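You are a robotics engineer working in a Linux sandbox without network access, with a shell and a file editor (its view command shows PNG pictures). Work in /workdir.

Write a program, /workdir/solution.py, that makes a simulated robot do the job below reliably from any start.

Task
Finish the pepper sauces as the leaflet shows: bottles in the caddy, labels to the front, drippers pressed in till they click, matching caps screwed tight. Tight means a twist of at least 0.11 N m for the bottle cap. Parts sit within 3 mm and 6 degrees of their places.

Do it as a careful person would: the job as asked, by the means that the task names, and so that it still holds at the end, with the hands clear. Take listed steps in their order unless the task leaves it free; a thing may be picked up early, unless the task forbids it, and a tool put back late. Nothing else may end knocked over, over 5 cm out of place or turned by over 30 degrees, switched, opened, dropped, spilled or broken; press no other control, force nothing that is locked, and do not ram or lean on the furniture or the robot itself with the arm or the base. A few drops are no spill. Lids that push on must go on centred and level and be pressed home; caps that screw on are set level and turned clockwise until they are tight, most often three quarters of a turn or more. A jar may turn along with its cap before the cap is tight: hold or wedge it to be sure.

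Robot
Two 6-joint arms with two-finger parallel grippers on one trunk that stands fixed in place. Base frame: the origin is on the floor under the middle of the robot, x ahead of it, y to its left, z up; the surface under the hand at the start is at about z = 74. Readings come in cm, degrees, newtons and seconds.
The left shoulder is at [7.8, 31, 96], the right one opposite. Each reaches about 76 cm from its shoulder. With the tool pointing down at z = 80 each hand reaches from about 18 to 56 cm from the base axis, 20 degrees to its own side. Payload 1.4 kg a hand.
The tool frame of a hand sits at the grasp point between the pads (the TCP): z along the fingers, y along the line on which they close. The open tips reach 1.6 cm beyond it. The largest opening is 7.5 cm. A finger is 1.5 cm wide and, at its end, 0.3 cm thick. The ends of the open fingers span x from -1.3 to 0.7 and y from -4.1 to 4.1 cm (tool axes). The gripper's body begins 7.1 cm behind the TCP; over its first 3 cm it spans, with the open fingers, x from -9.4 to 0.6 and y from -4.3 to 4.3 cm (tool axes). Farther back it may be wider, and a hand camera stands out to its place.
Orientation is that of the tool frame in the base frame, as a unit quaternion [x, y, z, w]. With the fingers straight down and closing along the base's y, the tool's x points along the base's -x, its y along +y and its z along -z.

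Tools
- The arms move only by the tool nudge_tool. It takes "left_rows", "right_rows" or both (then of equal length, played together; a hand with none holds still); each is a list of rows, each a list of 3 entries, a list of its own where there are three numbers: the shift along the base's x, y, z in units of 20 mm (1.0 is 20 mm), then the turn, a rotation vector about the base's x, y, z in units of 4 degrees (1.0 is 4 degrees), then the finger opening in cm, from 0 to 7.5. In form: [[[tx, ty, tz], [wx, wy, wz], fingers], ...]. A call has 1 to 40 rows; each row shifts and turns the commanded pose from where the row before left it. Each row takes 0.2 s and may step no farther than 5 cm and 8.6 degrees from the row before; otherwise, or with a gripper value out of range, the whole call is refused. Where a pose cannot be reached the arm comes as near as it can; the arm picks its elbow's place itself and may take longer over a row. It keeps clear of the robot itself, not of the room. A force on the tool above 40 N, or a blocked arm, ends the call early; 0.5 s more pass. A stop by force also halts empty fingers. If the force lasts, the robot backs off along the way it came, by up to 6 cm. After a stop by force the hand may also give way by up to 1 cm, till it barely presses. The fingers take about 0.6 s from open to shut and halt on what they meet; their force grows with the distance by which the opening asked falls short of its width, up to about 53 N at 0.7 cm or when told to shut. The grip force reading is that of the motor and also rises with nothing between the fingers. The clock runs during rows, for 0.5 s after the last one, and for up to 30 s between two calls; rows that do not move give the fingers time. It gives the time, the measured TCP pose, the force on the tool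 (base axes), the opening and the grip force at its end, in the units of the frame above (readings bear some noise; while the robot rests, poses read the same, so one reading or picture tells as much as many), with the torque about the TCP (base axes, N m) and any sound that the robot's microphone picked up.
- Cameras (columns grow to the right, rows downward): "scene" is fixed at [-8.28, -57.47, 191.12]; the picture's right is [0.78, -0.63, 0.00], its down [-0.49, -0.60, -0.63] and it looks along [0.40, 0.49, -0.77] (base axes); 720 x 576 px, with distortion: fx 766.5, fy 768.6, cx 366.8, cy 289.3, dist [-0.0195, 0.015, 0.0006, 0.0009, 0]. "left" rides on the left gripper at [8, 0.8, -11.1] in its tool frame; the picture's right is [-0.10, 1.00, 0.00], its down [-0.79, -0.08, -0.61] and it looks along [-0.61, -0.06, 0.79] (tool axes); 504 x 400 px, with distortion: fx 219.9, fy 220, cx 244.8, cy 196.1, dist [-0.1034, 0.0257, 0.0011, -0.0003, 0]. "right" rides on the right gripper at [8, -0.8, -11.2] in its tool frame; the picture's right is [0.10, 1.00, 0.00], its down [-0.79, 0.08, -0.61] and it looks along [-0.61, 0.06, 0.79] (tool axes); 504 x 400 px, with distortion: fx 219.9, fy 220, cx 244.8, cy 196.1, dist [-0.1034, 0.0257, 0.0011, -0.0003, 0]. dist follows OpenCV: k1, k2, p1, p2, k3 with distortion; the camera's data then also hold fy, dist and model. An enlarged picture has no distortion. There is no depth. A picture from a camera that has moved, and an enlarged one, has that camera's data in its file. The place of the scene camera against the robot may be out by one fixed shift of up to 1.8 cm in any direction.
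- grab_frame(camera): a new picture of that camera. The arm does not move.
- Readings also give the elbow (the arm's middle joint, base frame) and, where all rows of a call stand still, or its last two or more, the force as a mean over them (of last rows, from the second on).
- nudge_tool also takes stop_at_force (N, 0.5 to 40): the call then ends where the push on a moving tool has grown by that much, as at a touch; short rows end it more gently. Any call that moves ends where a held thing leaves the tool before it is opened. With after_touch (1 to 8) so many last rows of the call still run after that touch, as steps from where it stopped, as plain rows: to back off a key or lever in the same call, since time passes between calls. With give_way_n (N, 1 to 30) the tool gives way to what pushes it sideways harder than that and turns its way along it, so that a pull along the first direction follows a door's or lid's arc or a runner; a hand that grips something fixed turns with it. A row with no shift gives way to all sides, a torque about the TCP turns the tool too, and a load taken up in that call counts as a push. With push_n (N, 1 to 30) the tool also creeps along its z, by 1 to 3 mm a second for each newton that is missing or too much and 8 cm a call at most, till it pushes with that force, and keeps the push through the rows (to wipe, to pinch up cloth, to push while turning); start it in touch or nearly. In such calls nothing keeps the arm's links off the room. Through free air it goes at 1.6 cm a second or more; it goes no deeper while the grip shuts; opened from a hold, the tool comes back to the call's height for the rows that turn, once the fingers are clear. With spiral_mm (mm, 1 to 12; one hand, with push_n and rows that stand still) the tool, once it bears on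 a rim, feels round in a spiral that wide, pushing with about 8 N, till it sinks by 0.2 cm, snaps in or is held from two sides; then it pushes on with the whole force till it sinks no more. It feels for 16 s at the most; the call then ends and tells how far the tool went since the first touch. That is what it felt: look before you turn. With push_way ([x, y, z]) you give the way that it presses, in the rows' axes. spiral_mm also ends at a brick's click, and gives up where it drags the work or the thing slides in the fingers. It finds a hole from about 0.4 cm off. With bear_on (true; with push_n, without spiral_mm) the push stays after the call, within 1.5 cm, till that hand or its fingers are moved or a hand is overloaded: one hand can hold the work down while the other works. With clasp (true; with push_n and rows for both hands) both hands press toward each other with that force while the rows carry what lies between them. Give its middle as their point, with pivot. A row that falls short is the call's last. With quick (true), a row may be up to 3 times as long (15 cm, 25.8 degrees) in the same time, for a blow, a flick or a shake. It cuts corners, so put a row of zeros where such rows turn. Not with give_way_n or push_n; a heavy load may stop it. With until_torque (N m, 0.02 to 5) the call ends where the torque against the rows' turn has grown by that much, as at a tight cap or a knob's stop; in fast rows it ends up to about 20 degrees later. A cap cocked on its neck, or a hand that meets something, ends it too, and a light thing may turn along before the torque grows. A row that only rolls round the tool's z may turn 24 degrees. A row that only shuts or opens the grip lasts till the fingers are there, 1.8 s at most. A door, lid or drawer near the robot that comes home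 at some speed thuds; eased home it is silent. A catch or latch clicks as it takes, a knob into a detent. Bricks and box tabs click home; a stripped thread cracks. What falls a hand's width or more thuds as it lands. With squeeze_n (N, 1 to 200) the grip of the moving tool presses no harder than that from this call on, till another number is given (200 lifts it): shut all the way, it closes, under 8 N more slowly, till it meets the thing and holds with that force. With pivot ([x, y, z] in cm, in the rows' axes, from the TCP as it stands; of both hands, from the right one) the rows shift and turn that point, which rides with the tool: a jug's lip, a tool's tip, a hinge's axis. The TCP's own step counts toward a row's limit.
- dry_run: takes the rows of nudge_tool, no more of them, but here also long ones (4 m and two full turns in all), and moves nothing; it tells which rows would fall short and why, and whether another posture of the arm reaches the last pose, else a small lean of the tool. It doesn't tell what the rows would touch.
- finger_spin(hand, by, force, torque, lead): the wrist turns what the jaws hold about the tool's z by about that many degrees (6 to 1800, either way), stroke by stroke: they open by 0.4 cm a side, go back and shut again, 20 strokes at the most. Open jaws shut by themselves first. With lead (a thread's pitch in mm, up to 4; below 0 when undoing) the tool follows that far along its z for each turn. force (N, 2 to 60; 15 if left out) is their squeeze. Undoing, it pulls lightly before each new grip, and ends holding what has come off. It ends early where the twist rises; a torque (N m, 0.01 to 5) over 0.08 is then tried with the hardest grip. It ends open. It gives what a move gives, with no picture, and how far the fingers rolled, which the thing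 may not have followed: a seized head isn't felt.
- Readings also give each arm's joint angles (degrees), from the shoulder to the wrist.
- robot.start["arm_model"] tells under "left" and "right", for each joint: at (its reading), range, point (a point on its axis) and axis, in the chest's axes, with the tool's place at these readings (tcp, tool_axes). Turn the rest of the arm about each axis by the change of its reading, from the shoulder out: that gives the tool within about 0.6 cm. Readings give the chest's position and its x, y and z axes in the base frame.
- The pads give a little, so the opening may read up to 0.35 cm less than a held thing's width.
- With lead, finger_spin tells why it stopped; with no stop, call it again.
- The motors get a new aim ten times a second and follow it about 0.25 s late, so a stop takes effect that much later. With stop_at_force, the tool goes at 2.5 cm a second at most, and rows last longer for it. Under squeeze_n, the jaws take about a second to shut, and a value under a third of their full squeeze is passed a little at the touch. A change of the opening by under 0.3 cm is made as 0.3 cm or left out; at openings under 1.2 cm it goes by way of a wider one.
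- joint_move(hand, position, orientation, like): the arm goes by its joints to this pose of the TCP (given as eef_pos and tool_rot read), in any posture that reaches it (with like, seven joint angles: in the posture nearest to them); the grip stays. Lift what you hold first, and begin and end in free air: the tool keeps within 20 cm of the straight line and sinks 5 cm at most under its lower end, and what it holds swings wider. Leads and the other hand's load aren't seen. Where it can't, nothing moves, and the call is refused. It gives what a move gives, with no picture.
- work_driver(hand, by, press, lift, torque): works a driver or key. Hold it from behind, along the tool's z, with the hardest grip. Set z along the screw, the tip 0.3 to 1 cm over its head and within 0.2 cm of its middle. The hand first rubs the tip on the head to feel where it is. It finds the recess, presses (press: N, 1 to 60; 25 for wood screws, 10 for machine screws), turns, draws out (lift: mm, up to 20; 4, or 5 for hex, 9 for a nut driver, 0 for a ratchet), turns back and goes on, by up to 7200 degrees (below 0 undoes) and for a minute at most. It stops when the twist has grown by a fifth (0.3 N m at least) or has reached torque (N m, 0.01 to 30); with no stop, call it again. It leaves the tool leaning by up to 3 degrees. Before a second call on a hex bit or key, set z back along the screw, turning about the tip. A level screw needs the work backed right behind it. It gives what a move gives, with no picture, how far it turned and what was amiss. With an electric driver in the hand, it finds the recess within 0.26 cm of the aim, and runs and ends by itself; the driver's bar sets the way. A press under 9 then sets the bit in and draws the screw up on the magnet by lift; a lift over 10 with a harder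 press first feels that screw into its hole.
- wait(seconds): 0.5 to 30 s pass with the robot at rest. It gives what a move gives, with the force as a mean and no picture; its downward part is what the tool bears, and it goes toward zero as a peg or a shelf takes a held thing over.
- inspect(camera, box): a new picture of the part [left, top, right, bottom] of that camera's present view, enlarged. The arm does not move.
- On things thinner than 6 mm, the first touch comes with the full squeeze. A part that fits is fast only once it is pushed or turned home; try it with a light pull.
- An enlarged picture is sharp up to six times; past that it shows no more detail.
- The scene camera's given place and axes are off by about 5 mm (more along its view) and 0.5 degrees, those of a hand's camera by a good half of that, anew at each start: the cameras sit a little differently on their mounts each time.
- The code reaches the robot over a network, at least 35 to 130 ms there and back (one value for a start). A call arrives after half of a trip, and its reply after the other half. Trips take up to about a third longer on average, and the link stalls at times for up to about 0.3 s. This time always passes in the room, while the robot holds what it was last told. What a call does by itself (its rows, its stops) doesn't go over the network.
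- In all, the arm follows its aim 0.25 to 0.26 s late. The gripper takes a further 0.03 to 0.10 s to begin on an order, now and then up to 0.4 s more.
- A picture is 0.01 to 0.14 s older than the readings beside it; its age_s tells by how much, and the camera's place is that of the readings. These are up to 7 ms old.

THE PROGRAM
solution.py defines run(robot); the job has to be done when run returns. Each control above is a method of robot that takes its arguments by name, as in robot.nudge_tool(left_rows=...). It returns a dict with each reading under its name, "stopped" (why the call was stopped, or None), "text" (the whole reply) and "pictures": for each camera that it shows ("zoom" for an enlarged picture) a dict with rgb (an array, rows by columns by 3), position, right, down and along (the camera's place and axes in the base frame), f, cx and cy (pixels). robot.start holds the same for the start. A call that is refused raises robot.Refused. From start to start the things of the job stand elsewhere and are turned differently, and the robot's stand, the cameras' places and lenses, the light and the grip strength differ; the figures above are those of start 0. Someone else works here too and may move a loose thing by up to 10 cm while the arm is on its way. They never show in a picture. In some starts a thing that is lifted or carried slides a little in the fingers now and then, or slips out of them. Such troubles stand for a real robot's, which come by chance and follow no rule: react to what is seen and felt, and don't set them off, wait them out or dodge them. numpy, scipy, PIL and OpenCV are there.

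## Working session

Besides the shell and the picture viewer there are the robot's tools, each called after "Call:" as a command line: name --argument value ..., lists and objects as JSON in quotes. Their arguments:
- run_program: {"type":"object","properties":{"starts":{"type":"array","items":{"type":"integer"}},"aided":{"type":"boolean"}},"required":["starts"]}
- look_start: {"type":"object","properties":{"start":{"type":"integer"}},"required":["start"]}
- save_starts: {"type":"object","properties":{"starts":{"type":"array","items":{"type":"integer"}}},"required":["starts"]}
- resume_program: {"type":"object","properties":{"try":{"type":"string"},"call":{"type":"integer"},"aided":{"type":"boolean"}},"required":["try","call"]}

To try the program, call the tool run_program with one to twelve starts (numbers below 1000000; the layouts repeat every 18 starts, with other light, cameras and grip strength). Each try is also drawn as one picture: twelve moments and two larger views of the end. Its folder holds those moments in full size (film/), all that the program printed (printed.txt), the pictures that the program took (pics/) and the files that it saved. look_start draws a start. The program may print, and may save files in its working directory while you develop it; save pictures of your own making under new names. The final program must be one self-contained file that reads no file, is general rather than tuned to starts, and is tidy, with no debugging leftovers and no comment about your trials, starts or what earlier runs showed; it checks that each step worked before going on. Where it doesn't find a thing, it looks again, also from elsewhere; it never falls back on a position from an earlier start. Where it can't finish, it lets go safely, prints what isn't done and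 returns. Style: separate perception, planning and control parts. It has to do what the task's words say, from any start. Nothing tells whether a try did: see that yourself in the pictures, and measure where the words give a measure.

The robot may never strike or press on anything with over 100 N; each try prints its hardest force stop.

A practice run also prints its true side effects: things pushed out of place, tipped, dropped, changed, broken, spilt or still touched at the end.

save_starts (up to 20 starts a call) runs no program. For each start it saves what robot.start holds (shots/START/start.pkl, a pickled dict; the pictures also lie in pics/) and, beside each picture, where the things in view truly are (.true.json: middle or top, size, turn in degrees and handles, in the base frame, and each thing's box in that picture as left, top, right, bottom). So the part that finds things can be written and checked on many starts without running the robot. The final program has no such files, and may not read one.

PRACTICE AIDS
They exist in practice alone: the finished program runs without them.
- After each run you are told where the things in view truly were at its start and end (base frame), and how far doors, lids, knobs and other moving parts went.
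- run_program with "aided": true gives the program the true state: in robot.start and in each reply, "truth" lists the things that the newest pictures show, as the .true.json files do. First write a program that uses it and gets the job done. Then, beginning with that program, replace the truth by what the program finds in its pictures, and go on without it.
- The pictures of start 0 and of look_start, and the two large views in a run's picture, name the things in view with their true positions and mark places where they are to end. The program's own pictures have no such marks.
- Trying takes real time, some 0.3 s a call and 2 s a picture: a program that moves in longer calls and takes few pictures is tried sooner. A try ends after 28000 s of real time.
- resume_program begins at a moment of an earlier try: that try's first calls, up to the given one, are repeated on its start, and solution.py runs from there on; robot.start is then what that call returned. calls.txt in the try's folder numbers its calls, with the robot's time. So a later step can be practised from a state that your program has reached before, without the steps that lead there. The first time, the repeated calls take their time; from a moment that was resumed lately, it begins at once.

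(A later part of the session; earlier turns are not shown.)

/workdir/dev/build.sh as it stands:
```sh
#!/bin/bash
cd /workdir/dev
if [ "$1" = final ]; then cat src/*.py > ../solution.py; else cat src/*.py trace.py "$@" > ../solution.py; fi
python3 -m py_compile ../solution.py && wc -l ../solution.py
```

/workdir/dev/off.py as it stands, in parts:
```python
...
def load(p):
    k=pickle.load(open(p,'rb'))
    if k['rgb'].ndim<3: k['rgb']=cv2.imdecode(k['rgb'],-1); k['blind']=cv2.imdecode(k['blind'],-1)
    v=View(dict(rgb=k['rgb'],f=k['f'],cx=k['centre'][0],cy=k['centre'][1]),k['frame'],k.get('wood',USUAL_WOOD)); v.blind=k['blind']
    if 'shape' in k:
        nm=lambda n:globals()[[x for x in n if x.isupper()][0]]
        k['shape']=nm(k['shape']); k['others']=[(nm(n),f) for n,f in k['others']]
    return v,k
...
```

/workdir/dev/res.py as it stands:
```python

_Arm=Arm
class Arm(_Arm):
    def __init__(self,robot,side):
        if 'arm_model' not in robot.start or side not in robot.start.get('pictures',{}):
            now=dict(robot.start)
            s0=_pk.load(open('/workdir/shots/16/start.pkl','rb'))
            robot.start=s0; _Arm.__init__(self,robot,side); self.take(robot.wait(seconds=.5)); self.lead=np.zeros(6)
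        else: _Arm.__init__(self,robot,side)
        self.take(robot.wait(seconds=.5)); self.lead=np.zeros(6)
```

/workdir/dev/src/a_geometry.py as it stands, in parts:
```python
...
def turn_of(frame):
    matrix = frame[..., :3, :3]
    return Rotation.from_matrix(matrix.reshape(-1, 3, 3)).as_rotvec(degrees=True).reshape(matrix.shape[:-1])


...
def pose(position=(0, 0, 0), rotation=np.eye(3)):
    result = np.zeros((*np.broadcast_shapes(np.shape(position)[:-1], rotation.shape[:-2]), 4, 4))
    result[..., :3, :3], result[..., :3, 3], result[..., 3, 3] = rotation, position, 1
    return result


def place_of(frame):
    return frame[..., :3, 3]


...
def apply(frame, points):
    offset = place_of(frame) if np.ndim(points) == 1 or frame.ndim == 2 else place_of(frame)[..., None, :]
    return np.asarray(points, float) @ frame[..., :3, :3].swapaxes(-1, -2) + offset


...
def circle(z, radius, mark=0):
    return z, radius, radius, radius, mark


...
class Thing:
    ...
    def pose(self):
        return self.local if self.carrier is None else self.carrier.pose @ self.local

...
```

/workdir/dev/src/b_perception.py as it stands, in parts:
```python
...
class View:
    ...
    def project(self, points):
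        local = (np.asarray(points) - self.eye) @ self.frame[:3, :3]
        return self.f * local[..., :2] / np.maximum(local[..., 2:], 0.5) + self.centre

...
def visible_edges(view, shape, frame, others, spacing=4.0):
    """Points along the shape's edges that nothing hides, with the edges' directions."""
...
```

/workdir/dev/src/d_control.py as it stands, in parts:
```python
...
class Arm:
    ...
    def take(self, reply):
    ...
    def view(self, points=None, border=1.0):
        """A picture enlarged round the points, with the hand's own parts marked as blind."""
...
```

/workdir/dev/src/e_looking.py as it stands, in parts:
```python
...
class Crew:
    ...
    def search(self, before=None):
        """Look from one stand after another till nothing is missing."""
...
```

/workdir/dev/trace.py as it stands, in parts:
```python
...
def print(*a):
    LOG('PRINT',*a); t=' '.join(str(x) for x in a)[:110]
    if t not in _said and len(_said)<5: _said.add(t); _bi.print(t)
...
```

Call:
resume_program --try "027_start115" --call 332 --aided true

```text
start 115: the program ran to its end; ended at 600 s after 16 calls; force stops 0; side effects: ps caddy is still touched; picture: runs/030_start115/film.png
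truly, at the start (base frame, cm): sauce caddy middle [48.8, -4.9, 76.0], turned 22.0 degrees; pepper sauce bottle middle [55.1, 19.3, 79.9], turned 91.0 degrees; pepper sauce bottle middle [56.7, 27.0, 79.9], turned 74.0 degrees; pepper sauce bottle middle [39.6, 17.3, 79.9], turned -137.0 degrees; dripper middle [39.6, -17.8, 76.0], turned -87.0 degrees; bottle cap middle [55.2, -35.9, 75.7], turned -104.0 degrees; dripper middle [39.9, -22.8, 76.0], turned -87.0 degrees; bottle cap middle [59.1, -19.8, 75.7], turned -162.0 degrees; dripper middle [40.2, -27.8, 76.0], turned -87.0 degrees; bottle cap middle [61.0, -26.2, 75.7], turned -112.0 degrees; dripper rest middle [39.9, -22.8, 74.8], turned -87.0 degrees; measuring cup middle [35.0, -61.0, 93.6], turned -90.0 degrees
truly, at the end (base frame, cm): sauce caddy middle [44.9, -6.5, 76.0], turned 24.0 degrees; pepper sauce bottle middle [38.0, -9.4, 80.9], turned 24.0 degrees; pepper sauce bottle middle [56.7, 27.0, 79.9], turned 74.0 degrees; pepper sauce bottle middle [51.7, -3.5, 80.9], turned 24.0 degrees; dripper middle [39.6, -17.8, 76.0], turned -87.0 degrees; bottle cap middle [55.2, -35.9, 75.7], turned -104.0 degrees; dripper middle [39.9, -22.8, 76.0], turned -87.0 degrees; bottle cap middle [59.1, -19.8, 75.7], turned -162.0 degrees; dripper middle [40.2, -27.8, 76.0], turned -87.0 degrees; bottle cap middle [61.0, -26.2, 75.7], turned -112.0 degrees; dripper rest middle [39.9, -22.8, 74.8], turned -87.0 degrees; measuring cup middle [35.0, -61.0, 93.6], turned -90.0 degrees; leaflet middle [76.6, -22.0, 87.3], turned 90.0 degrees; leaflet middle [75.4, 28.4, 87.3], turned -81.0 degrees; rice jar middle [46.5, -63.0, 99.2], turned -80.0 degrees
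[-7.15 -8.09  0.  ]
[  1.22 -10.73   0.  ]
1 True F [-4.3  3.8  1.5] miss [ 0.08 -1.04  0.78] [-3.01  0.05 -0.67] tip z 74.52
2 True F [-5.8  3.6  2.1] miss [-0.21 -1.45  0.63] [-3.13  0.01 -2.15] tip z 74.67
3 True F [-5.9  3.8  1.7] miss [-0.35 -1.83  0.56] [-3.49  0.17 -3.15] tip z 74.74
4 True F [-5.3  4.3  1.5] miss [-0.53 -1.82  0.52] [-3.59  0.17 -3.2 ] tip z 74.78
5 True F [-4.8  3.6  1.2] miss [-0.63 -1.8   0.42] [-3.33  0.31 -3.37] tip z 74.88
6 True F [-5.4  3.7  1.5] miss [-0.74 -1.65  0.33] [-3.02  0.45 -3.26] tip z 74.97
7 True F [-5.7  5.5  0.5] miss [-0.86 -1.5   0.34] [-2.57  0.59 -3.04] tip z 74.96
8 True F [-4.7  4.3  0. ] miss [-1.1  -1.45  0.25] [-2.05  1.24 -2.95] tip z 75.05
9 True F [-5.2  4.6  1.3] miss [-1.3  -1.37  0.08] [-1.8   1.58 -3.17] tip z 75.22
10 True F [-4.   4.5  1.1] miss [-1.56 -1.24 -0.21] [-1.23  1.72 -2.9 ] tip z 75.51
11 True F [-5.4  5.   1.1] miss [-1.72 -1.   -0.41] [-0.95  2.25 -2.57] tip z 75.71
12 True F [-5.   5.3  1.3] miss [-1.91 -0.87 -0.65] [-0.62  2.52 -2.71] tip z 75.95
```

```bash
cd /workdir/runs; grep -n -B8 -A6 "left the tool" 027_start117/log.txt 027_start119/log.txt | grep -v RECOVER | cut -c1-210 | head -50; echo; grep -n -B6 -A3 "cannot be grasped" 027_start114/log.txt | head -24 | cut -c1-210; cat ../dev/off.py; ls 027_start109 | head -80 | tr '\n' ' '
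```

```text
027_start117/log.txt-146-[143 240]     read_faces [ 0.    0.   -2.81  2.  ]
027_start117/log.txt-147-[146 243]   v61 examine l yellow bottle r0.6 sc 1.00 sh 0.86 n 215 at [52.11 13.1  73.74] moved [-0.05 -0.16  0.04] yaw 25.6 tilt 0.6 err [-0.   1.3  2.   0.3  0.4  0.1]
027_start117/log.txt-148-[146 243]     read_faces [ 0.    0.   -3.81  2.  ]
027_start117/log.txt-149-[149 246]   v62 examine l yellow bottle r0.6 sc 1.00 sh 0.92 n 231 at [52.09 13.18 74.03] moved [-0.06  0.13  0.17] yaw 26.5 tilt 0.3 err [-0.2  1.1  2.1  0.3  0.5  0.2]
027_start117/log.txt-150-[149 246]     read_faces [ 0.    0.   -4.81  2.  ]
027_start117/log.txt-151-[151 250]     grip (0, 30) -> 3.98 at [52.1 13.2 80.6] h-63 t25
027_start117/log.txt-152-[152 251]   v63 close yellow bottle held True sh 0.97 n 154 moved [-0.06 -0.07  0.02] turn [ 0.3 -0.3 -0.2] tilt 0.4 local [2.74 0.   6.02]
027_start117/log.txt-153-[154 255]   v64 close yellow bottle held True sh 0.98 n 155 moved [-0.09 -0.02  0.03] turn [-0.  -0.1  0. ] tilt 1.8 local [2.75 0.01 6.  ]
027_start117/log.txt:154:[155 258]     reply stopped in row 6 (left hand): the held thing left the tool; the comman [] force [-0.2  0.9 -1.2] width 0.66
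027_start117/log.txt:155:[155 258] PRINT Starting over: the left arm was stopped: stopped in row 6 (left hand): the held thing left the tool; the commanded pose is now the measured one
027_start117/log.txt-157-[157 260]     grip (4,) -> 4.02 at [51.9 13.4 92.8] h-63 t25
027_start117/log.txt-158-[159 264]     travel l [ 27.  30. 102.] h0 t6 miss [ 0.06  0.02 -0.02]
027_start117/log.txt-159-[161 266]   v65 examine l yellow bottle r5.0 sc 0.94 sh 0.86 n 118 at [51.92 12.29 73.08] moved [ 1.67 -1.28 -0.92] yaw 27.7 tilt 0.9 err [-0.2  1.2  2.   0.3  0.5  0.2]
027_start117/log.txt-160-[162 268]   v66 examine l yellow bottle r0.6 sc 0.94 sh 0.78 n 186 at [51.87 12.35 73.12] moved [-0.05  0.06  0.05] yaw 27.6 tilt 0.9 err [-0.2  1.2  2.   0.3  0.5  0.2]
027_start117/log.txt-161-[162 268]     read_faces [ 0.  0. -1.  1.]
027_start117/log.txt-162-[162 268] set_bottle yellow
--
027_start119/log.txt-87-[67 105]     read_faces [-1.  0. -2.  2.]
027_start119/log.txt-88-[70 109]   v34 examine r red bottle r0.6 sc 0.94 sh 0.87 n 235 at [35.69  8.07 74.1 ] moved [ 0.06 -0.14  0.25] yaw 32.1 tilt 0.5 err [0.7 0.8 2.7 0.6 0.3 0.1]
027_start119/log.txt-89-[70 109]     read_faces [-1.  0. -2.  3.]
027_start119/log.txt-90-[73 112]   v35 examine r red bottle r0.6 sc 0.94 sh 0.88 n 231 at [35.68  8.1  74.14] moved [0.   0.06 0.09] yaw 32.0 tilt 0.4 err [0.6 1.  2.7 0.6 0.3 0.1]
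027_start119/log.txt-91-[73 112]     read_faces [-1.  0. -2.  4.]
027_start119/log.txt-92-[77 117]     grip (0, 30) -> 3.98 at [35.8  8.2 80.8] h32 t15
027_start119/log.txt-93-[78 118]   v36 close red bottle held True sh 0.91 n 179 moved [-0.08  0.05 -0.11] turn [-0.3  0.4 -0.3] tilt 0.5 local [2.03 0.09 6.52]
027_start119/log.txt-94-[80 122]   v37 close red bottle held True sh 0.94 n 187 moved [ 0.   -0.02  0.02] turn [-0.1 -0.  -0.1] tilt 2.5 local [2.03 0.08 6.52]
027_start119/log.txt:95:[81 125]     reply stopped in row 5 (right hand): the held thing left the tool; the comma [] force [-0.4  0.  -0.3] width 2.15
027_start119/log.txt:96:[81 125] PRINT Starting over: the right arm was stopped: stopped in row 5 (right hand): the held thing left the tool; the commanded pose is now the measured one
027_start119/log.txt-98-[84 129]     grip (4,) -> 4.03 at [35.7  6.1 86.7] h27 t14
027_start119/log.txt-99-[85 132]     travel r [ 27. -30. 102.] h0 t6 miss [-0.08  0.11 -0.11]
027_start119/log.txt-100-[86 133]     travel l [ 27.  30. 102.] h0 t6 miss [-0.18 -0.04  0.34]
027_start119/log.txt-101-[88 134]   v38 examine l red bottle r5.0 sc 1.00 sh 0.97 n 167 at [36.38  5.08 73.51] moved [ 0.6  -1.04 -0.49] yaw 33.1 tilt 0.7 err [ 1.5 -1.9  1.8  0.4  0.2  0.9]
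027_start119/log.txt-102-[89 135]   v39 examine l red bottle r0.6 sc 1.00 sh 0.92 n 273 at [36.39  5.16 73.56] moved [0.   0.08 0.06] yaw 34.6 tilt 0.7 err [ 1.5 -1.9  1.8  0.4  0.2  0.9]
027_start119/log.txt-103-[89 135]     read_faces [ 0.  0. -1.  0.]

129-[118 210]     grip (5.4,) -> 5.38 at [35.4  4.9 81.8] h-68 t7
130-[120 213]   v57 examine l caddy r0.6 sc 1.00 sh 0.93 n 331 at [35.43  4.88 74.17] moved [0.11 0.07 0.09] yaw 110.7 tilt 0.6 err [ 1.3 -1.6 -0.5  0.  -0.3  0.3]
131-[120 213]     read_faces [0. 1.]
132-[121 214]   v58 close yellow bottle  True sh 0.95 n 272 moved [ 0.07 -0.01 -0.13] turn [-0.6  0.   1.3] tilt 0.6 local [-0.03 -0.06  0.87]
133-[121 214] set_bottle green
134-[121 214] read_front green bottle
135:[121 214] PRINT Starting over: the green bottle cannot be grasped
136:[121 214] RECOVER the green bottle cannot be grasped ['attempt:1907', 'set_bottle:1746', 'fetch:1678']
137-[123 216] set_bottle green
138-[123 216] read_front green bottle
139:[123 216] PRINT Starting over: the green bottle cannot be grasped
140:[123 216] RECOVER the green bottle cannot be grasped ['attempt:1907', 'set_bottle:1746', 'fetch:1678']
141-[125 218] set_bottle green
142-[125 218] read_front green bottle
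143:[125 218] PRINT Starting over: the green bottle cannot be grasped
144:[125 218] RECOVER the green bottle cannot be grasped ['attempt:1907', 'set_bottle:1746', 'fetch:1678']
145-[127 220] set_bottle green
146-[127 220] read_front green bottle
147:[127 220] PRINT Starting over: the green bottle cannot be grasped
148:[127 220] RECOVER the green bottle cannot be grasped ['attempt:1907', 'set_bottle:1746', 'fetch:1678']
149-[129 222] set_bottle green
150-[129 222] read_front green bottle
151:[129 222] PRINT Starting over: the green bottle cannot be grasped
152:[129 222] RECOVER the green bottle cannot be grasped ['attempt:1907', 'set_bottle:1746', 'fetch:1678']
import glob,pickle,sys,re
exec(''.join(open(f).read() for f in sorted(glob.glob('/workdir/dev/src/*.py'))))
from PIL import Image
np.set_printoptions(precision=2,suppress=True,linewidth=200)
def load(p):
    k=pickle.load(open(p,'rb'))
    if k['rgb'].ndim<3: k['rgb']=cv2.imdecode(k['rgb'],-1); k['blind']=cv2.imdecode(k['blind'],-1)
    v=View(dict(rgb=k['rgb'],f=k['f'],cx=k['centre'][0],cy=k['centre'][1]),k['frame'],k.get('wood',USUAL_WOOD)); v.blind=k['blind']
    if 'shape' in k:
        nm=lambda n:globals()[[x for x in n if x.isupper()][0]]
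        k['shape']=nm(k['shape']); k['others']=[(nm(n),f) for n,f in k['others']]
    return v,k
def draw(view,shape,frame,others=()):
    im=view.rgb.copy()
    for p in view.project(apply(frame,visible_edges(view,shape,frame,others)[0])): cv2.circle(im,(int(round(p[0])),int(round(p[1]))),0,(0,255,255),-1)
    return im
calls.txt film film.png k0058.pkl k0059.pkl k0060.pkl k0061.pkl k0062.pkl k0063.pkl k0064.pkl k0065.pkl k0066.pkl k0067.pkl k0071.pkl k0072.pkl k0073.pkl k0074.pkl k0075.pkl k0076.pkl k0077.pkl k0078.pkl k0079.pkl k0080.pkl k0081.pkl k0082.pkl k0083.pkl k0084.pkl k0085.pkl k0086.pkl k0087.pkl k0088.pkl k0089.pkl k0090.pkl k0091.pkl k0092.pkl k0093.pkl k0094.pkl k0095.pkl k0096.pkl k0097.pkl k0098.pkl k0099.pkl k0100.pkl k0101.pkl k0102.pkl k0103.pkl k0104.pkl k0105.pkl k0106.pkl k0107.pkl k0108.pkl k0109.pkl k0110.pkl k0111.pkl k0112.pkl k0113.pkl k0114.pkl k0115.pkl k0116.pkl k0117.pkl k0118.pkl k0119.pkl k0120.pkl k0195.pkl k0196.pkl k0197.pkl k0198.pkl k0199.pkl k0200.pkl k0201.pkl k0202.pkl k0203.pkl k0204.pkl k0205.pkl k0206.pkl k0207.pkl k0208.pkl k0209.pkl k0210.pkl k0211.pkl 
```

```bash
cd /workdir/runs; awk -F'[][ ]' '$2>=400 && $2<=470' 027_start109/log.txt | grep -v "lower\|settle" | cut -c1-200 | head -50; cat ../dev/dr.py
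```

```text
[400 767]   v148 examine l caddy r0.6 sc 0.72 sh 0.89 n 214 at [43.19 -6.31 74.28] moved [ 0.04 -0.05  0.14] yaw 89.6 tilt 0.5 err [-0.1 -1.2  0.9  0.2  0.2  0.3]
[400 767]     read_faces [ 0. 17.]
[401 768]   v149 close green bottle held True sh 0.92 n 161 moved [0.01 0.01 0.02] turn [-0.  -0.1  0.1] tilt 0.1 local [ 1.98 -0.07  6.34]
[403 774]   v150 close green bottle held True sh 0.90 n 117 moved [0.03 0.06 0.05] turn [ 0.3 -0.2 -0.4] tilt 0.8 local [ 2.12 -0.02  6.24]
[405 777]     grip (5.4,) -> 5.39 at [43.3  1.  81.8] h-91 t16
[407 780]   v151 examine l caddy r0.6 sc 0.76 sh 0.98 n 259 at [43.35 -6.09 74.07] moved [ 0.16  0.18 -0.09] yaw 89.8 tilt 0.1 err [ 0.1 -1.1  0.9  0.2  0.2  0.2]
[407 780]     read_faces [ 0. 17.]
[408 781]   v152 close green bottle  True sh 0.96 n 245 moved [ 0.05 -0.13 -0.17] turn [-0.1 -0.2 -0.4] tilt 0.2 local [ 7.37 -0.05  0.83]
[408 781] set_dripper red
[408 782]     grasp 6.3 right [ 35.7 -35.4  77.5] h-84 t30
[408 783]     grasp 0.0 right [ 36.6 -31.   77.3] h-9 t0
[408 784]     grasp 0.0 right [ 37.3 -26.1  77.3] h-84 t0
[408 785]     grasp 0.0 right [ 37.3 -26.1  77.3] h-84 t0
[408 785] pick right dripper 
[409 789]     travel l [ 27.  30. 102.] h0 t6 miss [ 0.    0.15 -0.95]
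[410 792]     travel r [ 37.3 -26.1  83.3] h-84 t0 miss [-0.12  0.07  0.01]
[411 792]   v153 examine r dripper rest r3.0 sc 0.93 sh 1.00 n 110 at [ 36.4  -31.11  73.47] moved [-0.16 -0.15 -0.51] yaw 83.0 tilt 0.4 err [ 2.4 -0.4 -0.5  0.2 -0.4  0.1]
[413 795]   v154 examine r dripper rest r0.6 sc 0.96 sh 1.00 n 134 at [ 36.42 -31.05  73.64] moved [0.02 0.07 0.03] yaw 83.2 tilt 0.1 err [ 2.2 -0.4 -0.5  0.2 -0.4  0.2]
[414 795]   v155 close dripper  True sh 0.90 n 254 moved [ 0.05 -0.08 -0.21] turn [-0.2  0.3 -0. ] tilt 0.3 local [ 4.93 -0.06  1.39]
[416 797]   v156 close dripper  True sh 0.92 n 284 moved [-0.01  0.01  0.01] turn [ 0.   0.1 -0.3] tilt 0.4 local [ 4.93 -0.05  1.4 ]
[425 823]   v157 close dripper  True sh 0.92 n 283 moved [ 0.09  0.06 -0.02] turn [-0.2  0.2 -0.2] tilt 0.7 local [ 5.   -0.13  1.38]
[430 842]     grip (0, 30) -> 1.85 at [ 37.3 -26.   77.2] h-83 t1
[431 843]   v158 close dripper held True sh 0.90 n 206 moved [ 0.22  0.08 -0.03] turn [0.7 0.8 0. ] tilt 1.4 local [-0.03  0.04  2.05]
[433 847]   v159 close dripper held True sh 0.91 n 208 moved [ 0.03  0.07 -0.01] turn [ 0.2 -0.  -0.1] tilt 1.7 local [-0.02  0.04  2.05]
[433 847] align right red bottle   
[434 853]     travel r [ 43.3 -13.7  92.2] h14 t1 miss [-0.04 -0.03 -0.2 ]
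[435 854]   v160 examine r caddy r3.0 sc 0.93 sh 0.91 n 351 at [43.18 -6.33 74.07] moved [-0.14 -0.22  0.03] yaw 91.6 tilt 0.6 err [ 2.2 -0.3 -0.5  0.2 -0.4  0.3]
[435 854]     read_faces [ 0. 17.]
[437 857]   v161 close dripper held True sh 0.87 n 141 moved [ 0.02  0.01 -0.02] turn [ 0.1 -0.1 -0. ] tilt 0.4 local [-0.05  0.04  2.07]
[437 858]   v162 close red bottle  True sh 0.79 n 253 moved [ 0.25 -0.13 -0.19] turn [-0.3 -0.2  0.2] tilt 0.3 local [-7.64 -0.24  0.81]
[437 858]     see_neck [-0.22  0.3   2.64]
[439 860]   v163 close dripper held True sh 0.85 n 150 moved [-0.02 -0.01  0.02] turn [-0.   0.1  0. ] tilt 0.1 local [-0.03  0.04  2.04]
[439 861]   v164 close red bottle  True sh 0.82 n 259 moved [ 0.03 -0.   -0.  ] turn [ 0.  -0.2 -0.2] tilt 0.4 local [-7.64 -0.28  0.81]
[439 861]     see_neck [-0.09  0.19  1.91]
[441 863]   v165 close dripper held True sh 0.87 n 169 moved [-0.02 -0.01  0.03] turn [-0.   0.1 -0. ] tilt 0.2 local [-0.    0.04  2.01]
[441 863]   v166 close red bottle  True sh 0.86 n 261 moved [ 0.04  0.02 -0.01] turn [ 0.  -0.1 -0.1] tilt 0.5 local [-7.62 -0.32  0.8 ]
[441 863]     see_neck [-0.02  0.    1.05]
[451 877]   v167 close dripper held True sh 0.88 n 191 moved [ 0.03  0.01 -0.03] turn [ 0.2 -0.2  0. ] tilt 1.0 local [-0.03  0.04  2.04]
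[451 877]   v168 close red bottle  True sh 0.86 n 234 moved [-0.01 -0.02 -0.01] turn [ 0.1  0.1 -0. ] tilt 0.4 local [-7.64 -0.31  0.79]
[451 877]     see_neck [-0.01  0.    0.12]
[452 881]     reply stopped in row 12 (right hand): the force on the tool changed by as mu ['heard: snap'] force [-1.5  0.   2.3] width 1.85
[454 884]     grip (3.6,) -> 3.64 at [ 43.5 -13.9  88.8] h16 t1
[456 885]   v169 close red bottle  True sh 0.77 n 353 moved [-0.3  -0.08  0.19] turn [-0.2  1.   0.8] tilt 0.7 local [-7.7  -0.02  0.98]
[456 885]   v170 close dripper  True sh 0.91 n 146 moved [ 0.05  0.02 -0.09] turn [-0.1  0.1 -0. ] tilt 0.8 local [-0.01  0.05 11.71]
[456 885] set_dripper yellow
[456 886]     grasp 6.4 right [ 35.9 -35.5  77.3] h-97 t30
[456 887]     grasp 0.1 right [ 36.5 -31.   77.1] h38 t0
[456 888]     grasp 0.1 right [ 36.5 -31.   77.1] h38 t0
[456 888] pick right dripper 
[457 891]     travel r [ 36.5 -31.   83.1] h38 t0 miss [0.03 0.09 0.33]
import sys,re,numpy as np
for d in sys.argv[1:]:
    L=open(d+'/log.txt').read().split('\n'); rows=[]
    for i,l in enumerate(L):
        if 'grip (0, 30) -> 1.' in l:
            h,t=map(float,re.search(r'h(-?\d+) t(\d+)',l).groups())
            v=[x for x in L[i-6:i] if 'close dripper' in x]
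            e=[x for x in L[i-9:i] if 'examine' in x and 'rest' in x]
            if not v or not e: continue
            yaw=float(re.search(r'yaw (\S+)',e[-1]).group(1))
            o=[]
            for x in v:
                p=np.array(re.search(r'local \[(.*)\]',x).group(1).split(),float); p[0]-=5*round(p[0]/5); p[2]-=1.6
                a=np.radians(h-yaw); f=np.array([np.cos(a),np.sin(a)])
                o.append('%5.2f %5.2f %5.2f sh%s'%(p[:2]@f,f[0]*p[1]-f[1]*p[0],p[2],re.search(r'sh (\S+)',x).group(1)[1:]))
            print('t%02.0f'%t,d[-3:],' | '.join(o),' held',re.search(r'moved (\[.*?\])',L[i+1]).group(1),re.search(r'local (\[.*?\])',L[i+1]).group(1))
```

```bash
cd /workdir/runs; grep -n "v19[5-9] \|v20[0-9] " 027_start109/log.txt | cut -c1-170; cd ../dev; cat > dz.py <<'EOF'
exec(open('off.py').read())
ims=[]
for n in sys.argv[2:]:
    v,k=load('../runs/%s/k%04d.pkl'%(sys.argv[1],int(n)))
    T=k['T']; p=v.project(apply(T,[0,0,0.3])); s=v.f/norm(place_of(T)-v.eye); h=int(2.0*s)
    M=np.array([[250/h,0,250-p[0]*250/h],[0,250/h,250-p[1]*250/h]])
    im=cv2.warpAffine(v.rgb,M,(500,500),flags=cv2.INTER_CUBIC)
    for q in v.project(apply(T,visible_edges(v,k['shape'],T,k['others'],8)[0])): cv2.circle(im,tuple(int(round(x)) for x in M@np.r_[q,1]),1,(0,255,255),-1)
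    ims.append(im[::-1,::-1])
Image.fromarray(np.hstack(ims)).save('/tmp/dz.png')
EOF
python3 dz.py 027_start109 197 199 203
```

```text
458:[517 989]   v195 close dripper held True sh 0.80 n 154 moved [ 0.01  0.03 -0.04] turn [ 0.2 -0.   0. ] tilt 1.8 local [0.49 0.04 1.89]
461:[520 998]   v196 examine r caddy r3.0 sc 0.98 sh 0.97 n 182 at [43.31 -5.86 74.48] moved [0.06 0.21 0.33] yaw 89.6 tilt 1.0 err [ 2.3 -0.2 -0.4  0.2 -0.3  0.2]
463:[522 1001]   v197 close dripper held True sh 0.84 n 87 moved [ 0.02  0.01 -0.02] turn [-0.2  0.  -0. ] tilt 0.2 local [0.48 0.03 1.91]
464:[522 1001]   v198 close green bottle  True sh 0.83 n 194 moved [ 0.4   0.12 -0.52] turn [ 0.3  0.4 -0.4] tilt 0.5 local [ 7.62 -0.4   0.48]
466:[525 1005]   v199 close dripper held True sh 0.84 n 98 moved [-0.01 -0.01  0.01] turn [-0.1  0.2  0. ] tilt 1.1 local [0.49 0.03 1.9 ]
467:[525 1005]   v200 close green bottle  True sh 0.75 n 201 moved [ 0.05 -0.06 -0.  ] turn [ 0.   0.2 -0. ] tilt 0.7 local [ 7.56 -0.45  0.48]
469:[528 1009]   v201 close dripper held True sh 0.83 n 99 moved [-0.01 -0.02  0.01] turn [ 0.1 -0.1 -0. ] tilt 1.0 local [0.5  0.03 1.88]
470:[528 1009]   v202 close green bottle  True sh 0.74 n 204 moved [ 0.07 -0.01 -0.03] turn [-0.1 -0.   0.2] tilt 0.6 local [ 7.55 -0.52  0.45]
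475:[532 1016]   v203 close dripper held True sh 0.81 n 101 moved [ 0.01 -0.    0.  ] turn [ 0.  -0.3 -0. ] tilt 1.0 local [0.5  0.03 1.87]
476:[532 1016]   v204 close green bottle  True sh 0.78 n 212 moved [-0.08 -0.   -0.06] turn [-0.3  0.6 -0. ] tilt 1.2 local [ 7.55 -0.44  0.4 ]
483:[537 1024]   v205 examine r caddy r3.0 sc 0.97 sh 0.96 n 187 at [43.55 -6.06 74.38] moved [ 0.26 -0.25 -0.04] yaw 89.4 tilt 0.5 err [ 2.4 -0.2 -0.4  0.2 -0.4  0.2]
486:[548 1038]   v206 close dripper held True sh 0.86 n 92 moved [ 0.02  0.02 -0.02] turn [-0.2  0.2 -0. ] tilt 2.3 local [0.48 0.02 1.91]
487:[548 1038]   v207 close green bottle  True sh 0.78 n 185 moved [ 0.17  0.24 -0.46] turn [ 0.4  0.4 -0.5] tilt 0.5 local [ 7.74 -0.16  0.54]
489:[553 1046]   v208 close dripper held True sh 0.83 n 95 moved [-0.02 -0.01  0.02] turn [-0.   0.1 -0. ] tilt 1.3 local [0.49 0.03 1.88]
490:[553 1046]   v209 close green bottle  True sh 0.76 n 204 moved [0.02 0.12 0.01] turn [0.  0.3 0.2] tilt 0.7 local [ 7.87 -0.18  0.55]
```

View /tmp/dz.png

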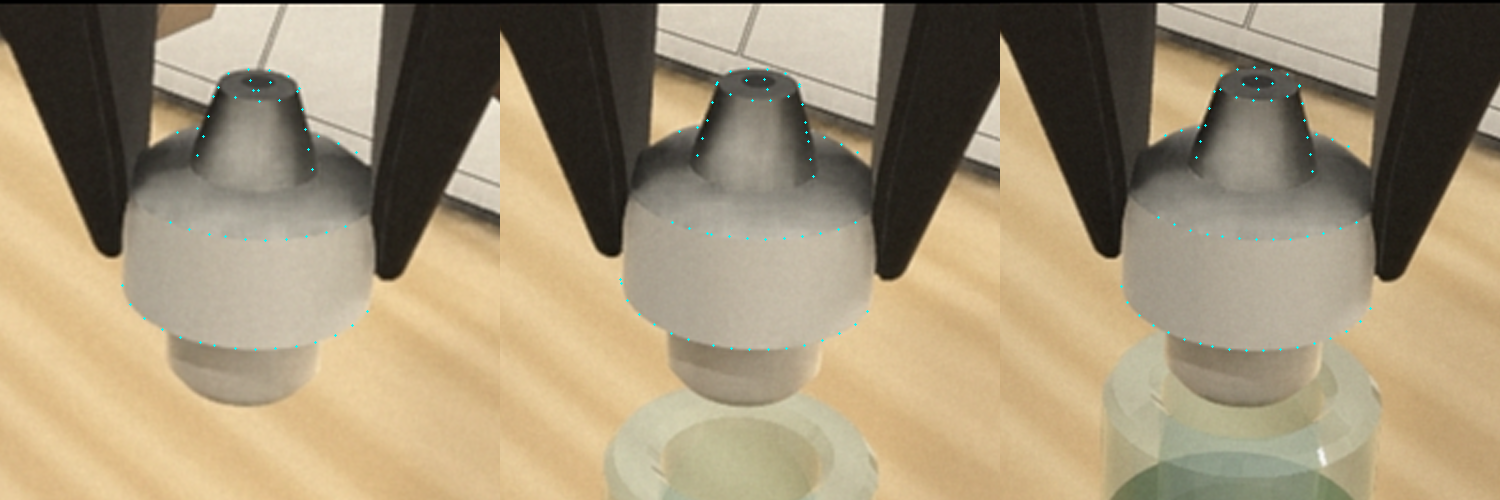

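```bash
cd /workdir/dev; cat > exp_spiral.py <<'EOF'

def run(robot):
    side = 'right'
    arm = Arm(robot, side); arm.opening = 0.0
    P0 = arm.pose; pt=np.array([0.5,0,1.9])
    def show(tag): _bi.print(tag,'F',_S['force'],'p',apply(arm.pose,pt)-apply(P0,pt),'rot',turn_of(arm.pose@inv(P0)),'w',arm.width,arm.snapped)
    show('start')
    r = robot.nudge_tool(right_rows=[[[0,0,0],[0,0,0],0.0]]*5, push_n=8, spiral_mm=5, push_way=[0,0,-1])
    _bi.print(r['text'][:900]); arm.take(r); show('spiral')
    arm.take(robot.wait(seconds=1)); show('wait')
    v=arm.view(apply(arm.pose,pt[None]),2.5); _Im.fromarray(v.rgb[::-1,::-1]).save('after.png')
EOF
./build.sh res.py exp_spiral.py; python3 - <<'EOF'
import json,glob
j=json.load(open(glob.glob('/workdir/shots/16/pics/*scene*.true.json')[0]))
for t in (j if isinstance(j,list) else j.get('things',j)):
    if 'dripper' in str(t)[:60] or 'cap' in str(t)[:60]: print(str(t)[:260])
EOF
```

```text
2071 ../solution.py
{'name': 'dripper', 'centre': [26.9, -20.2, 76.0], 'size': [2.0, 2.0, 2.5], 'yaw': -75.0, 'tilt': 0, 'foot_top_z': [74.8, 77.3], 'box': [501, 356, 512, 367]}
{'name': 'bottle cap', 'centre': [50.7, -29.3, 75.7], 'size': [3.0, 3.0, 3.5], 'yaw': -90.0, 'tilt': 0, 'foot_top_z': [74.0, 77.5]}
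{'name': 'dripper', 'centre': [28.2, -25.0, 76.0], 'size': [2.0, 2.0, 2.5], 'yaw': -75.0, 'tilt': 0, 'foot_top_z': [74.8, 77.3], 'box': [525, 347, 537, 358]}
{'name': 'bottle cap', 'centre': [50.1, -16.6, 75.7], 'size': [3.0, 3.0, 3.5], 'yaw': -84.0, 'tilt': 0, 'foot_top_z': [74.0, 77.5], 'box': [460, 239, 477, 261]}
{'name': 'dripper', 'centre': [29.5, -29.8, 76.0], 'size': [2.0, 2.0, 2.5], 'yaw': -75.0, 'tilt': 0, 'foot_top_z': [74.8, 77.3], 'box': [549, 338, 561, 349]}
{'name': 'bottle cap', 'centre': [38.0, -32.9, 75.7], 'size': [3.0, 3.0, 3.5], 'yaw': -113.0, 'tilt': 0, 'foot_top_z': [74.0, 77.5], 'box': [552, 290, 572, 311]}
{'name': 'dripper rest', 'centre': [28.2, -25.0, 74.8], 'size': [15.0, 4.0, 1.6], 'yaw': -75.0, 'tilt': 0, 'foot_top_z': [74.0, 75.6], 'box': [488, 331, 571, 379]}
```

Call:
resume_program --try "027_start109" --call 532 --aided true

```text
start 109: the program ran to its end; ended at 899 s after 5 calls; force stops 0; side effects: ps dripper is still touched; picture: runs/031_start109/film.png
truly, at the start (base frame, cm): sauce caddy middle [54.8, -4.7, 76.0], turned -77.0 degrees; pepper sauce bottle middle [58.6, 14.8, 79.9], turned -61.0 degrees; pepper sauce bottle middle [48.7, 25.9, 79.9], turned 36.0 degrees; pepper sauce bottle middle [50.2, 11.6, 79.9], turned 0.0 degrees; dripper middle [36.8, -25.4, 76.0], turned -98.0 degrees; bottle cap middle [63.5, -27.9, 75.7], turned -71.0 degrees; dripper middle [36.1, -30.4, 76.0], turned -98.0 degrees; bottle cap middle [67.4, -19.6, 75.7], turned -108.0 degrees; dripper middle [35.4, -35.3, 76.0], turned -98.0 degrees; bottle cap middle [55.0, -30.6, 75.7], turned 28.0 degrees; dripper rest middle [36.1, -30.4, 74.8], turned -98.0 degrees; measuring cup middle [40.0, -66.0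, 93.6], turned -90.0 degrees
truly, at the end (base frame, cm): sauce caddy middle [43.0, -6.2, 76.0], turned -90.0 degrees; pepper sauce bottle middle [43.1, 1.2, 80.9], turned -90.0 degrees; pepper sauce bottle middle [43.1, -6.2, 80.9], turned -89.0 degrees; pepper sauce bottle middle [43.1, -13.7, 80.9], turned -89.0 degrees; dripper middle [43.1, -13.7, 87.3], turned 1.0 degrees; bottle cap middle [63.5, -27.9, 75.7], turned -71.0 degrees; dripper middle [43.1, -6.2, 87.3], turned 1.0 degrees; bottle cap middle [67.4, -19.6, 75.7], turned -108.0 degrees; dripper middle [43.1, 1.1, 87.3], turned 34.0 degrees; bottle cap middle [55.0, -30.6, 75.7], turned 28.0 degrees; dripper rest middle [36.2, -30.3, 74.8], turned -99.0 degrees; leaflet middle [77.6, 23.3, 87.3], turned -78.0 degrees
start F [-3.7 -1.8  4.6] p [0. 0. 0.] rot [-0.  0. -0.] w 1.82 False
clock: 897.6
left_eef_pos: [26.66, 29.69, 102.69]
left_tool_rot: [-0.011, 0.999, 0.008, 0.048]
left_force: [0.2, 1.2, 0.0]
left_mean force: [-0.09, -0.04, -0.06]
left_torque: [-0.02, -0.01, 0.0]
left_grip_width: 5.39
left_gripper_force: 0.0
left_joint angles: [1.2, -8.6, 0.0, 101.1, 82.1, 91.1, 2.4]
left_elbow: [3.98, 30.0, 122.11]
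right_eef_pos: [43.26, 1.29, 88.72]
right_tool_rot: [-0.361, 0.891, 0.108, 0.255]
right_force: [-0.4, 0.0, 1.4]
right_mean force: [-1.17, -0.05, 7.41]
right_torque: [-0.09, 0.03, 0.02]
right_grip_width: 1.82
right_gripper_force: 26.9
right_joint angles: [39.4, 30.7, 0.0, 89.7, 27.5, 87.1, -3.9]
right_elbow: [18.01, -20.19, 118.7]
right joints allow a turn about the tool's z of: [120.0, -110.0]
the right tool went since the first touch: [-0.24, -0.5, -0.73]
chest position: [0.0, -0.0, 95.98]
chest axes: [[1.0, 0.0, 0.0001], [0.0, 1.0, 0.0], [-0.0001, 0.0, 1.0]]
spiral F [-0.4  0.   1.4] p [-0.17 -0.29 -0.65] rot [ 2.93 -1.39  0.25] w 1.82 True
wait F [0.1 0.8 0.8] p [-0.17 -0.28 -0.64] rot [ 2.93 -1.39  0.25] w 1.82 True
```

```bash
cd /workdir/runs; for s in 108 110 111 112 116 117 118 119; do grep -H -B3 "PRINT Starting over: the .* did not go" 027_start$s/log.txt | grep -v "^--" | grep "see_neck\|PRINT\|reply" | cut -c5-190 | head -8; done; cat ../dev/lg.sh
```

```text
start108/log.txt-[106 195]     reply stopped in row 10 (left hand): the force on the tool changed by as muc [] force [-2.5  2.4 -2. ] width 3.98
start108/log.txt:[107 196] PRINT Starting over: the red bottle did not go into its pocket
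start108/log.txt-[419 746]     see_neck [0.39 0.22 1.2 ]
start108/log.txt:[419 746] PRINT Starting over: the green cap did not go over the neck
start110/log.txt-[371 663]     see_neck [ 0.1 -0.2  1. ]
start110/log.txt:[371 663] PRINT Starting over: the green cap did not go over the neck
start110/log.txt-[391 692]     see_neck [ 0.22 -0.22  1.1 ]
start110/log.txt:[391 692] PRINT Starting over: the green cap did not go over the neck
start110/log.txt-[409 719]     see_neck [ 0.07 -0.13  0.86]
start110/log.txt:[409 719] PRINT Starting over: the green cap did not go over the neck
start110/log.txt-[448 791]     see_neck [-0.23  0.67  1.43]
start110/log.txt:[448 791] PRINT Starting over: the green cap did not go over the neck
start112/log.txt-[486 898]     see_neck [0.11 0.12 0.95]
start112/log.txt:[486 898] PRINT Starting over: the green cap did not go over the neck
start116/log.txt-[227 359]     reply stopped in row 11 (left hand): the force on the tool changed by as muc [] force [-0.6  0.8  0.9] width 4.0
start116/log.txt:[228 360] PRINT Starting over: the green bottle did not go into its pocket
start116/log.txt-[256 407]     reply stopped in row 13 (left hand): the force on the tool changed by as muc [] force [ 0.1  0.1 -3. ] width 4.0
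start116/log.txt:[257 407] PRINT Starting over: the green bottle did not go into its pocket
start118/log.txt-[707 1307]     see_neck [0.03 0.45 1.39]
start118/log.txt:[707 1307] PRINT Starting over: the green cap did not go over the neck
start119/log.txt-[555 951]     see_neck [0.02 0.05 0.52]
start119/log.txt:[555 951] PRINT Starting over: the green cap did not go over the neck
#!/bin/bash
# key lines of a run's log
grep -v " examine \| close \|read_faces\| travel \|^\[[0-9]* [0-9]*s\] visit\| roll \| lower \|calibrate.*False" $1/log.txt | cut -c1-${2:-170}
```

```bash
cd /workdir/runs; awk -F'[][ ]' '$2>=355 && $2<=372' 027_start110/log.txt | cut -c1-190; awk -F'[][ ]' '$2>=100 && $2<=107' 027_start108/log.txt | cut -c1-190; cd ../dev; sed -i "s/pt=np.array(\[0.5,0,1.9\])/pt=np.array([0,0,2.3])/; s/push_n=8/push_n=6/; s/_bi.print(r\['text'\]\[:900\])/_bi.print([l for l in r['text'].splitlines() if 'since' in l or 'heard' in l or 'clock' in l], r['stopped'])/" exp_spiral.py; ./build.sh res.py exp_spiral.py
```

```text
[355 641]   v131 close green cap held True sh 0.99 n 144 moved [ 0.01  0.01 -0.01] turn [-0.  0.  0.] tilt 0.2 local [0.77 0.   2.29]
[355 641]   v132 close green bottle  True sh 0.73 n 186 moved [-0.02 -0.04  0.01] turn [-0.3  1.2  0.2] tilt 1.2 local [7.48 0.04 1.01]
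[355 641]     see_neck [ 0.32 -0.04  2.74]
[359 646]   v133 close green cap held True sh 0.97 n 146 moved [-0.  0. -0.] turn [ 0.  0. -0.] tilt 1.8 local [0.77 0.01 2.29]
[359 646]   v134 close green bottle  True sh 0.76 n 182 moved [ 0.1  -0.12  0.01] turn [-0.1  0.3 -0.1] tilt 1.5 local [7.32 0.02 1.02]
[359 646]     see_neck [ 0.32 -0.12  2.31]
[366 655]   v135 close green cap held True sh 0.99 n 162 moved [-0.01 -0.01  0.  ] turn [-0.   0.1 -0.1] tilt 1.8 local [0.78 0.   2.29]
[366 655]   v136 close green bottle  True sh 0.72 n 170 moved [-0.08  0.06 -0.  ] turn [ 0.3  0.1 -0.5] tilt 1.6 local [7.42 0.05 1.02]
[366 655]     see_neck [ 0.13 -0.21  1.34]
[368 658]     lower [37.32  4.77 90.29] force [-2.8 -4.2  2.8]
[369 660]     lower [37.29  4.78 90.25] force [-1.7 -2.4  4. ]
[370 662]     lower [37.34  4.81 90.17] force [-3.3 -3.6  5.1]
[371 663]   v137 close green cap held True sh 0.98 n 165 moved [-0.05 -0.06  0.01] turn [-1.8  1.7 -0.1] tilt 4.7 local [0.85 0.01 2.25]
[371 663]   v138 close green bottle  True sh 0.76 n 159 moved [ 0.06  0.08 -0.03] turn [ 0.5 -0.5 -0.7] tilt 1.2 local [ 7.45 -0.04  0.99]
[371 663]     see_neck [ 0.1 -0.2  1. ]
[371 663] PRINT Starting over: the green cap did not go over the neck
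[371 663] RECOVER the green cap did not go over the neck ['attempt:1907', 'set_cap:1828']
[105 191]     settle missed [ 0.16 -0.08  0.1 ] [ 1.16 -0.33 -0.47]
[106 195]     reply stopped in row 10 (left hand): the force on the tool changed by as muc [] force [-2.5  2.4 -2. ] width 3.98
[107 196]   v41 close red bottle held True sh 0.94 n 136 moved [-0.19  0.31  0.1 ] turn [ 1.7  1.1 -0.6] tilt 1.4 local [ 2.2  -0.02  6.26]
[107 196] PRINT Starting over: the red bottle did not go into its pocket
[107 196] RECOVER the red bottle did not go into its pocket ['attempt:1907', 'set_bottle:1763']
2071 ../solution.py
```

Call:
resume_program --try "027_start110" --call 371 --aided true

```text
start 110: the program ran to its end; ended at 622 s after 5 calls; force stops 0; side effects: ps green cap is still touched; picture: runs/032_start110/film.png
truly, at the start (base frame, cm): sauce caddy middle [44.1, 3.1, 76.0], turned -82.0 degrees; pepper sauce bottle middle [53.9, 20.7, 79.9], turned -107.0 degrees; pepper sauce bottle middle [34.4, 43.4, 79.9], turned 8.0 degrees; pepper sauce bottle middle [31.2, 15.7, 79.9], turned 115.0 degrees; dripper middle [36.0, -14.9, 76.0], turned -77.0 degrees; bottle cap middle [38.5, -35.2, 75.7], turned 87.0 degrees; dripper middle [37.2, -19.8, 76.0], turned -77.0 degrees; bottle cap middle [57.7, -13.0, 75.7], turned -68.0 degrees; dripper middle [38.3, -24.7, 76.0], turned -77.0 degrees; bottle cap middle [56.7, -24.6, 75.7], turned -64.0 degrees; dripper rest middle [37.2, -19.8, 74.8], turned -77.0 degrees; measuring cup middle [30.0, -56.0, 93.6], turned -90.0 degrees; rice jar middle [41.5, -58.0, 99.2], turned -80.0 degrees
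truly, at the end (base frame, cm): sauce caddy middle [40.8, -0.3, 76.0], turned -57.0 degrees; pepper sauce bottle middle [36.7, 6.1, 80.9], turned -57.0 degrees; pepper sauce bottle middle [40.8, -0.2, 80.9], turned -57.0 degrees; pepper sauce bottle middle [44.9, -6.5, 80.9], turned -57.0 degrees; dripper middle [36.7, 6.1, 87.3], turned -42.0 degrees; bottle cap middle [37.4, 6.7, 88.6], turned 134.0 degrees; dripper middle [40.8, -0.2, 87.3], turned -147.0 degrees; dripper middle [44.9, -6.5, 87.3], turned -147.0 degrees; bottle cap middle [56.7, -24.6, 75.7], turned -64.0 degrees; dripper rest middle [37.2, -19.0, 74.8], turned -79.0 degrees; leaflet middle [71.5, 31.9, 87.3], turned -88.0 degrees; leaflet middle [71.6, -17.0, 87.3], turned 90.0 degrees
start F [-2.7 -3.2  4.8] p [0. 0. 0.] rot [-0. -0. -0.] w 2.9 False
['clock: 620.6', 'the right tool went since the first touch: [0.38, 0.39, -0.78]'] stopped in row 5 (right hand): it sank and bears again, or is held from two sides; the commanded pose is now the measured one
spiral F [ 0.2 -0.9  2. ] p [ 0.39  0.45 -0.69] rot [ 0.65 -0.59  0.03] w 2.9 False
wait F [-0.8 -1.1  0.2] p [ 0.39  0.45 -0.68] rot [ 0.65 -0.59  0.03] w 2.9 False
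```

View /workdir/runs/032_start110/after.png

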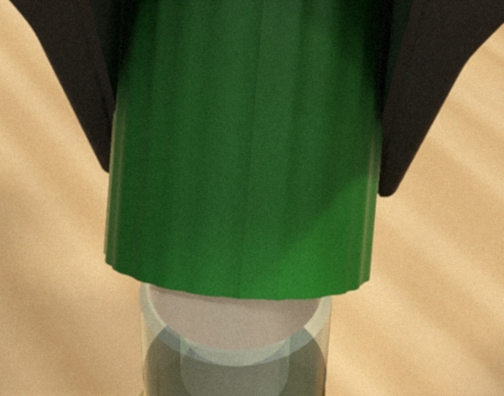

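```bash
cd /workdir/dev; sed -i 's/apply(T,\[0,0,0.3\])/apply(T,[0,0,Z])/; s/h=int(2.0\*s)/h=int(R*s)/; s/^ims=\[\]/import os; ims=[]; Z=float(os.environ.get("Z",0.3)); R=float(os.environ.get("R",2))/' dz.py; Z=12 R=3 python3 dz.py 027_start110 134 136 138
```

```text
(no output)
```

View /tmp/dz.png

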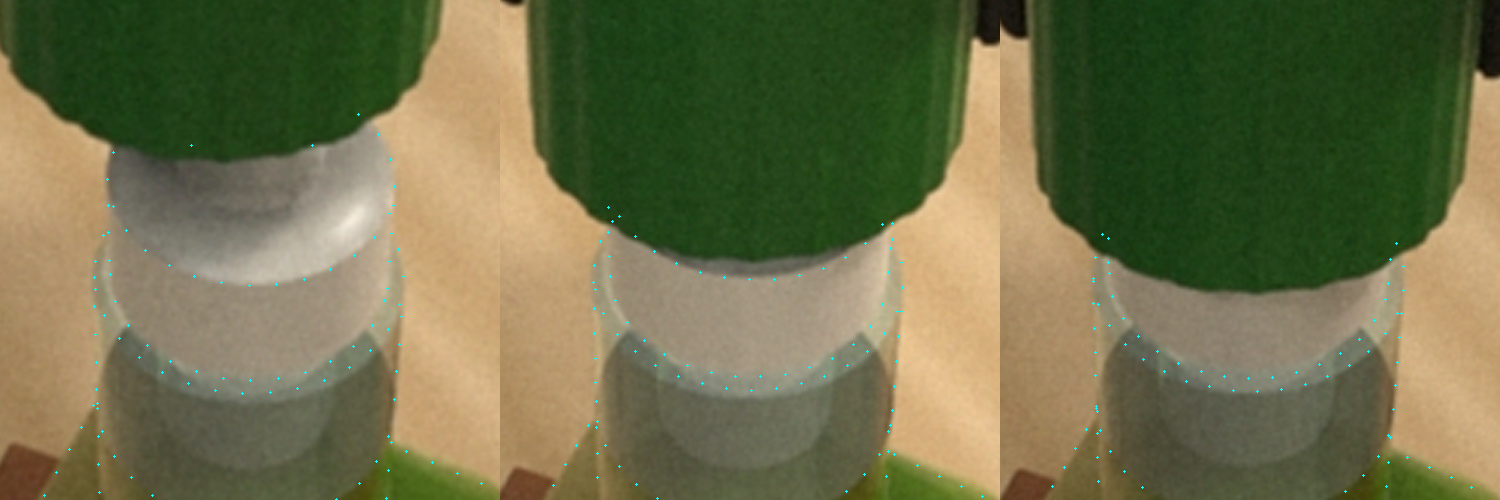

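```bash
cd /workdir/dev; cat > dfit.py <<'EOF'
exec(open('off.py').read())
import os
from scipy.optimize import least_squares
items=[]
for log in sorted(glob.glob('../runs/02[0-7]_*/log.txt')):
    d=os.path.dirname(log); last=None
    for l in open(log):
        m=re.search(r'v(\d+) close dripper (held)? ?True sh (\S+) n (\d+)',l)
        if m and os.path.exists(d+'/k%04d.pkl'%int(m[1])) and float(m[3])>0.75:
            items.append((d+'/k%04d.pkl'%int(m[1]),bool(m[2])))
print(len(items),sum(h for _,h in items))
sel=[]
for p,h in items:
    try: v,k=load(p)
    except Exception as e: continue
    e=apply(inv(k['T']),v.eye); el=np.degrees(np.arctan2(e[2],norm(e[:2])))
    free=h and k['T'][2,3]>77 and not (86.0<k['T'][2,3]<87.9)
    sel.append((p,h,free,el,norm(e),v.f))
pickle.dump(sel,open('dsel.pkl','wb'))
for s in sel: 
    if s[2]: print(s[0][8:],'el %.0f d %.1f f %.0f'%s[3:])
EOF
python3 dfit.py | awk 'NR==1 || NR%3==0' | head -50
```

```text
148 126
024_start16/k0128.pkl el 58 d 15.2 f 1078
024_start16/k0145.pkl el 59 d 15.1 f 1376
024_start16/k0152.pkl el 58 d 15.2 f 1180
024_start16/k0175.pkl el 58 d 15.1 f 1372
024_start16/k0182.pkl el 57 d 15.2 f 1138
026_start36/k0101.pkl el 59 d 15.2 f 1177
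027_start108/k0106.pkl el 47 d 15.2 f 878
027_start108/k0112.pkl el 47 d 15.2 f 984
027_start109/k0199.pkl el 29 d 14.8 f 810
027_start109/k0208.pkl el 29 d 14.8 f 807
027_start109/k0217.pkl el 29 d 14.8 f 788
027_start109/k0226.pkl el 29 d 14.8 f 780
027_start109/k0237.pkl el 29 d 14.8 f 824
027_start109/k0251.pkl el 29 d 14.8 f 724
027_start109/k0262.pkl el 29 d 14.8 f 782
027_start109/k0278.pkl el 29 d 14.8 f 743
027_start109/k0289.pkl el 30 d 14.8 f 794
027_start109/k0300.pkl el 29 d 14.8 f 824
027_start113/k0143.pkl el 23 d 15.1 f 916
027_start113/k0156.pkl el 25 d 15.0 f 794
027_start118/k0106.pkl el 40 d 15.1 f 829
027_start118/k0112.pkl el 39 d 15.1 f 932
027_start118/k0119.pkl el 40 d 15.0 f 907
027_start118/k0133.pkl el 16 d 14.6 f 636
027_start118/k0142.pkl el 17 d 14.6 f 652
027_start118/k0151.pkl el 17 d 14.6 f 652
027_start118/k0160.pkl el 16 d 14.5 f 650
```

```bash
cd /workdir/dev; Z=0.4 R=1.6 python3 dz.py 027_start118 106 133; cp /tmp/dz.png /tmp/a.png; Z=0.4 R=1.6 python3 dz.py 024_start16 145; python3 -c "
from PIL import Image; import numpy as np
Image.fromarray(np.hstack([np.array(Image.open(p)) for p in ('/tmp/dz.png','/tmp/a.png')])).save('/tmp/dz.png')"
```

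```text
(no output)
```

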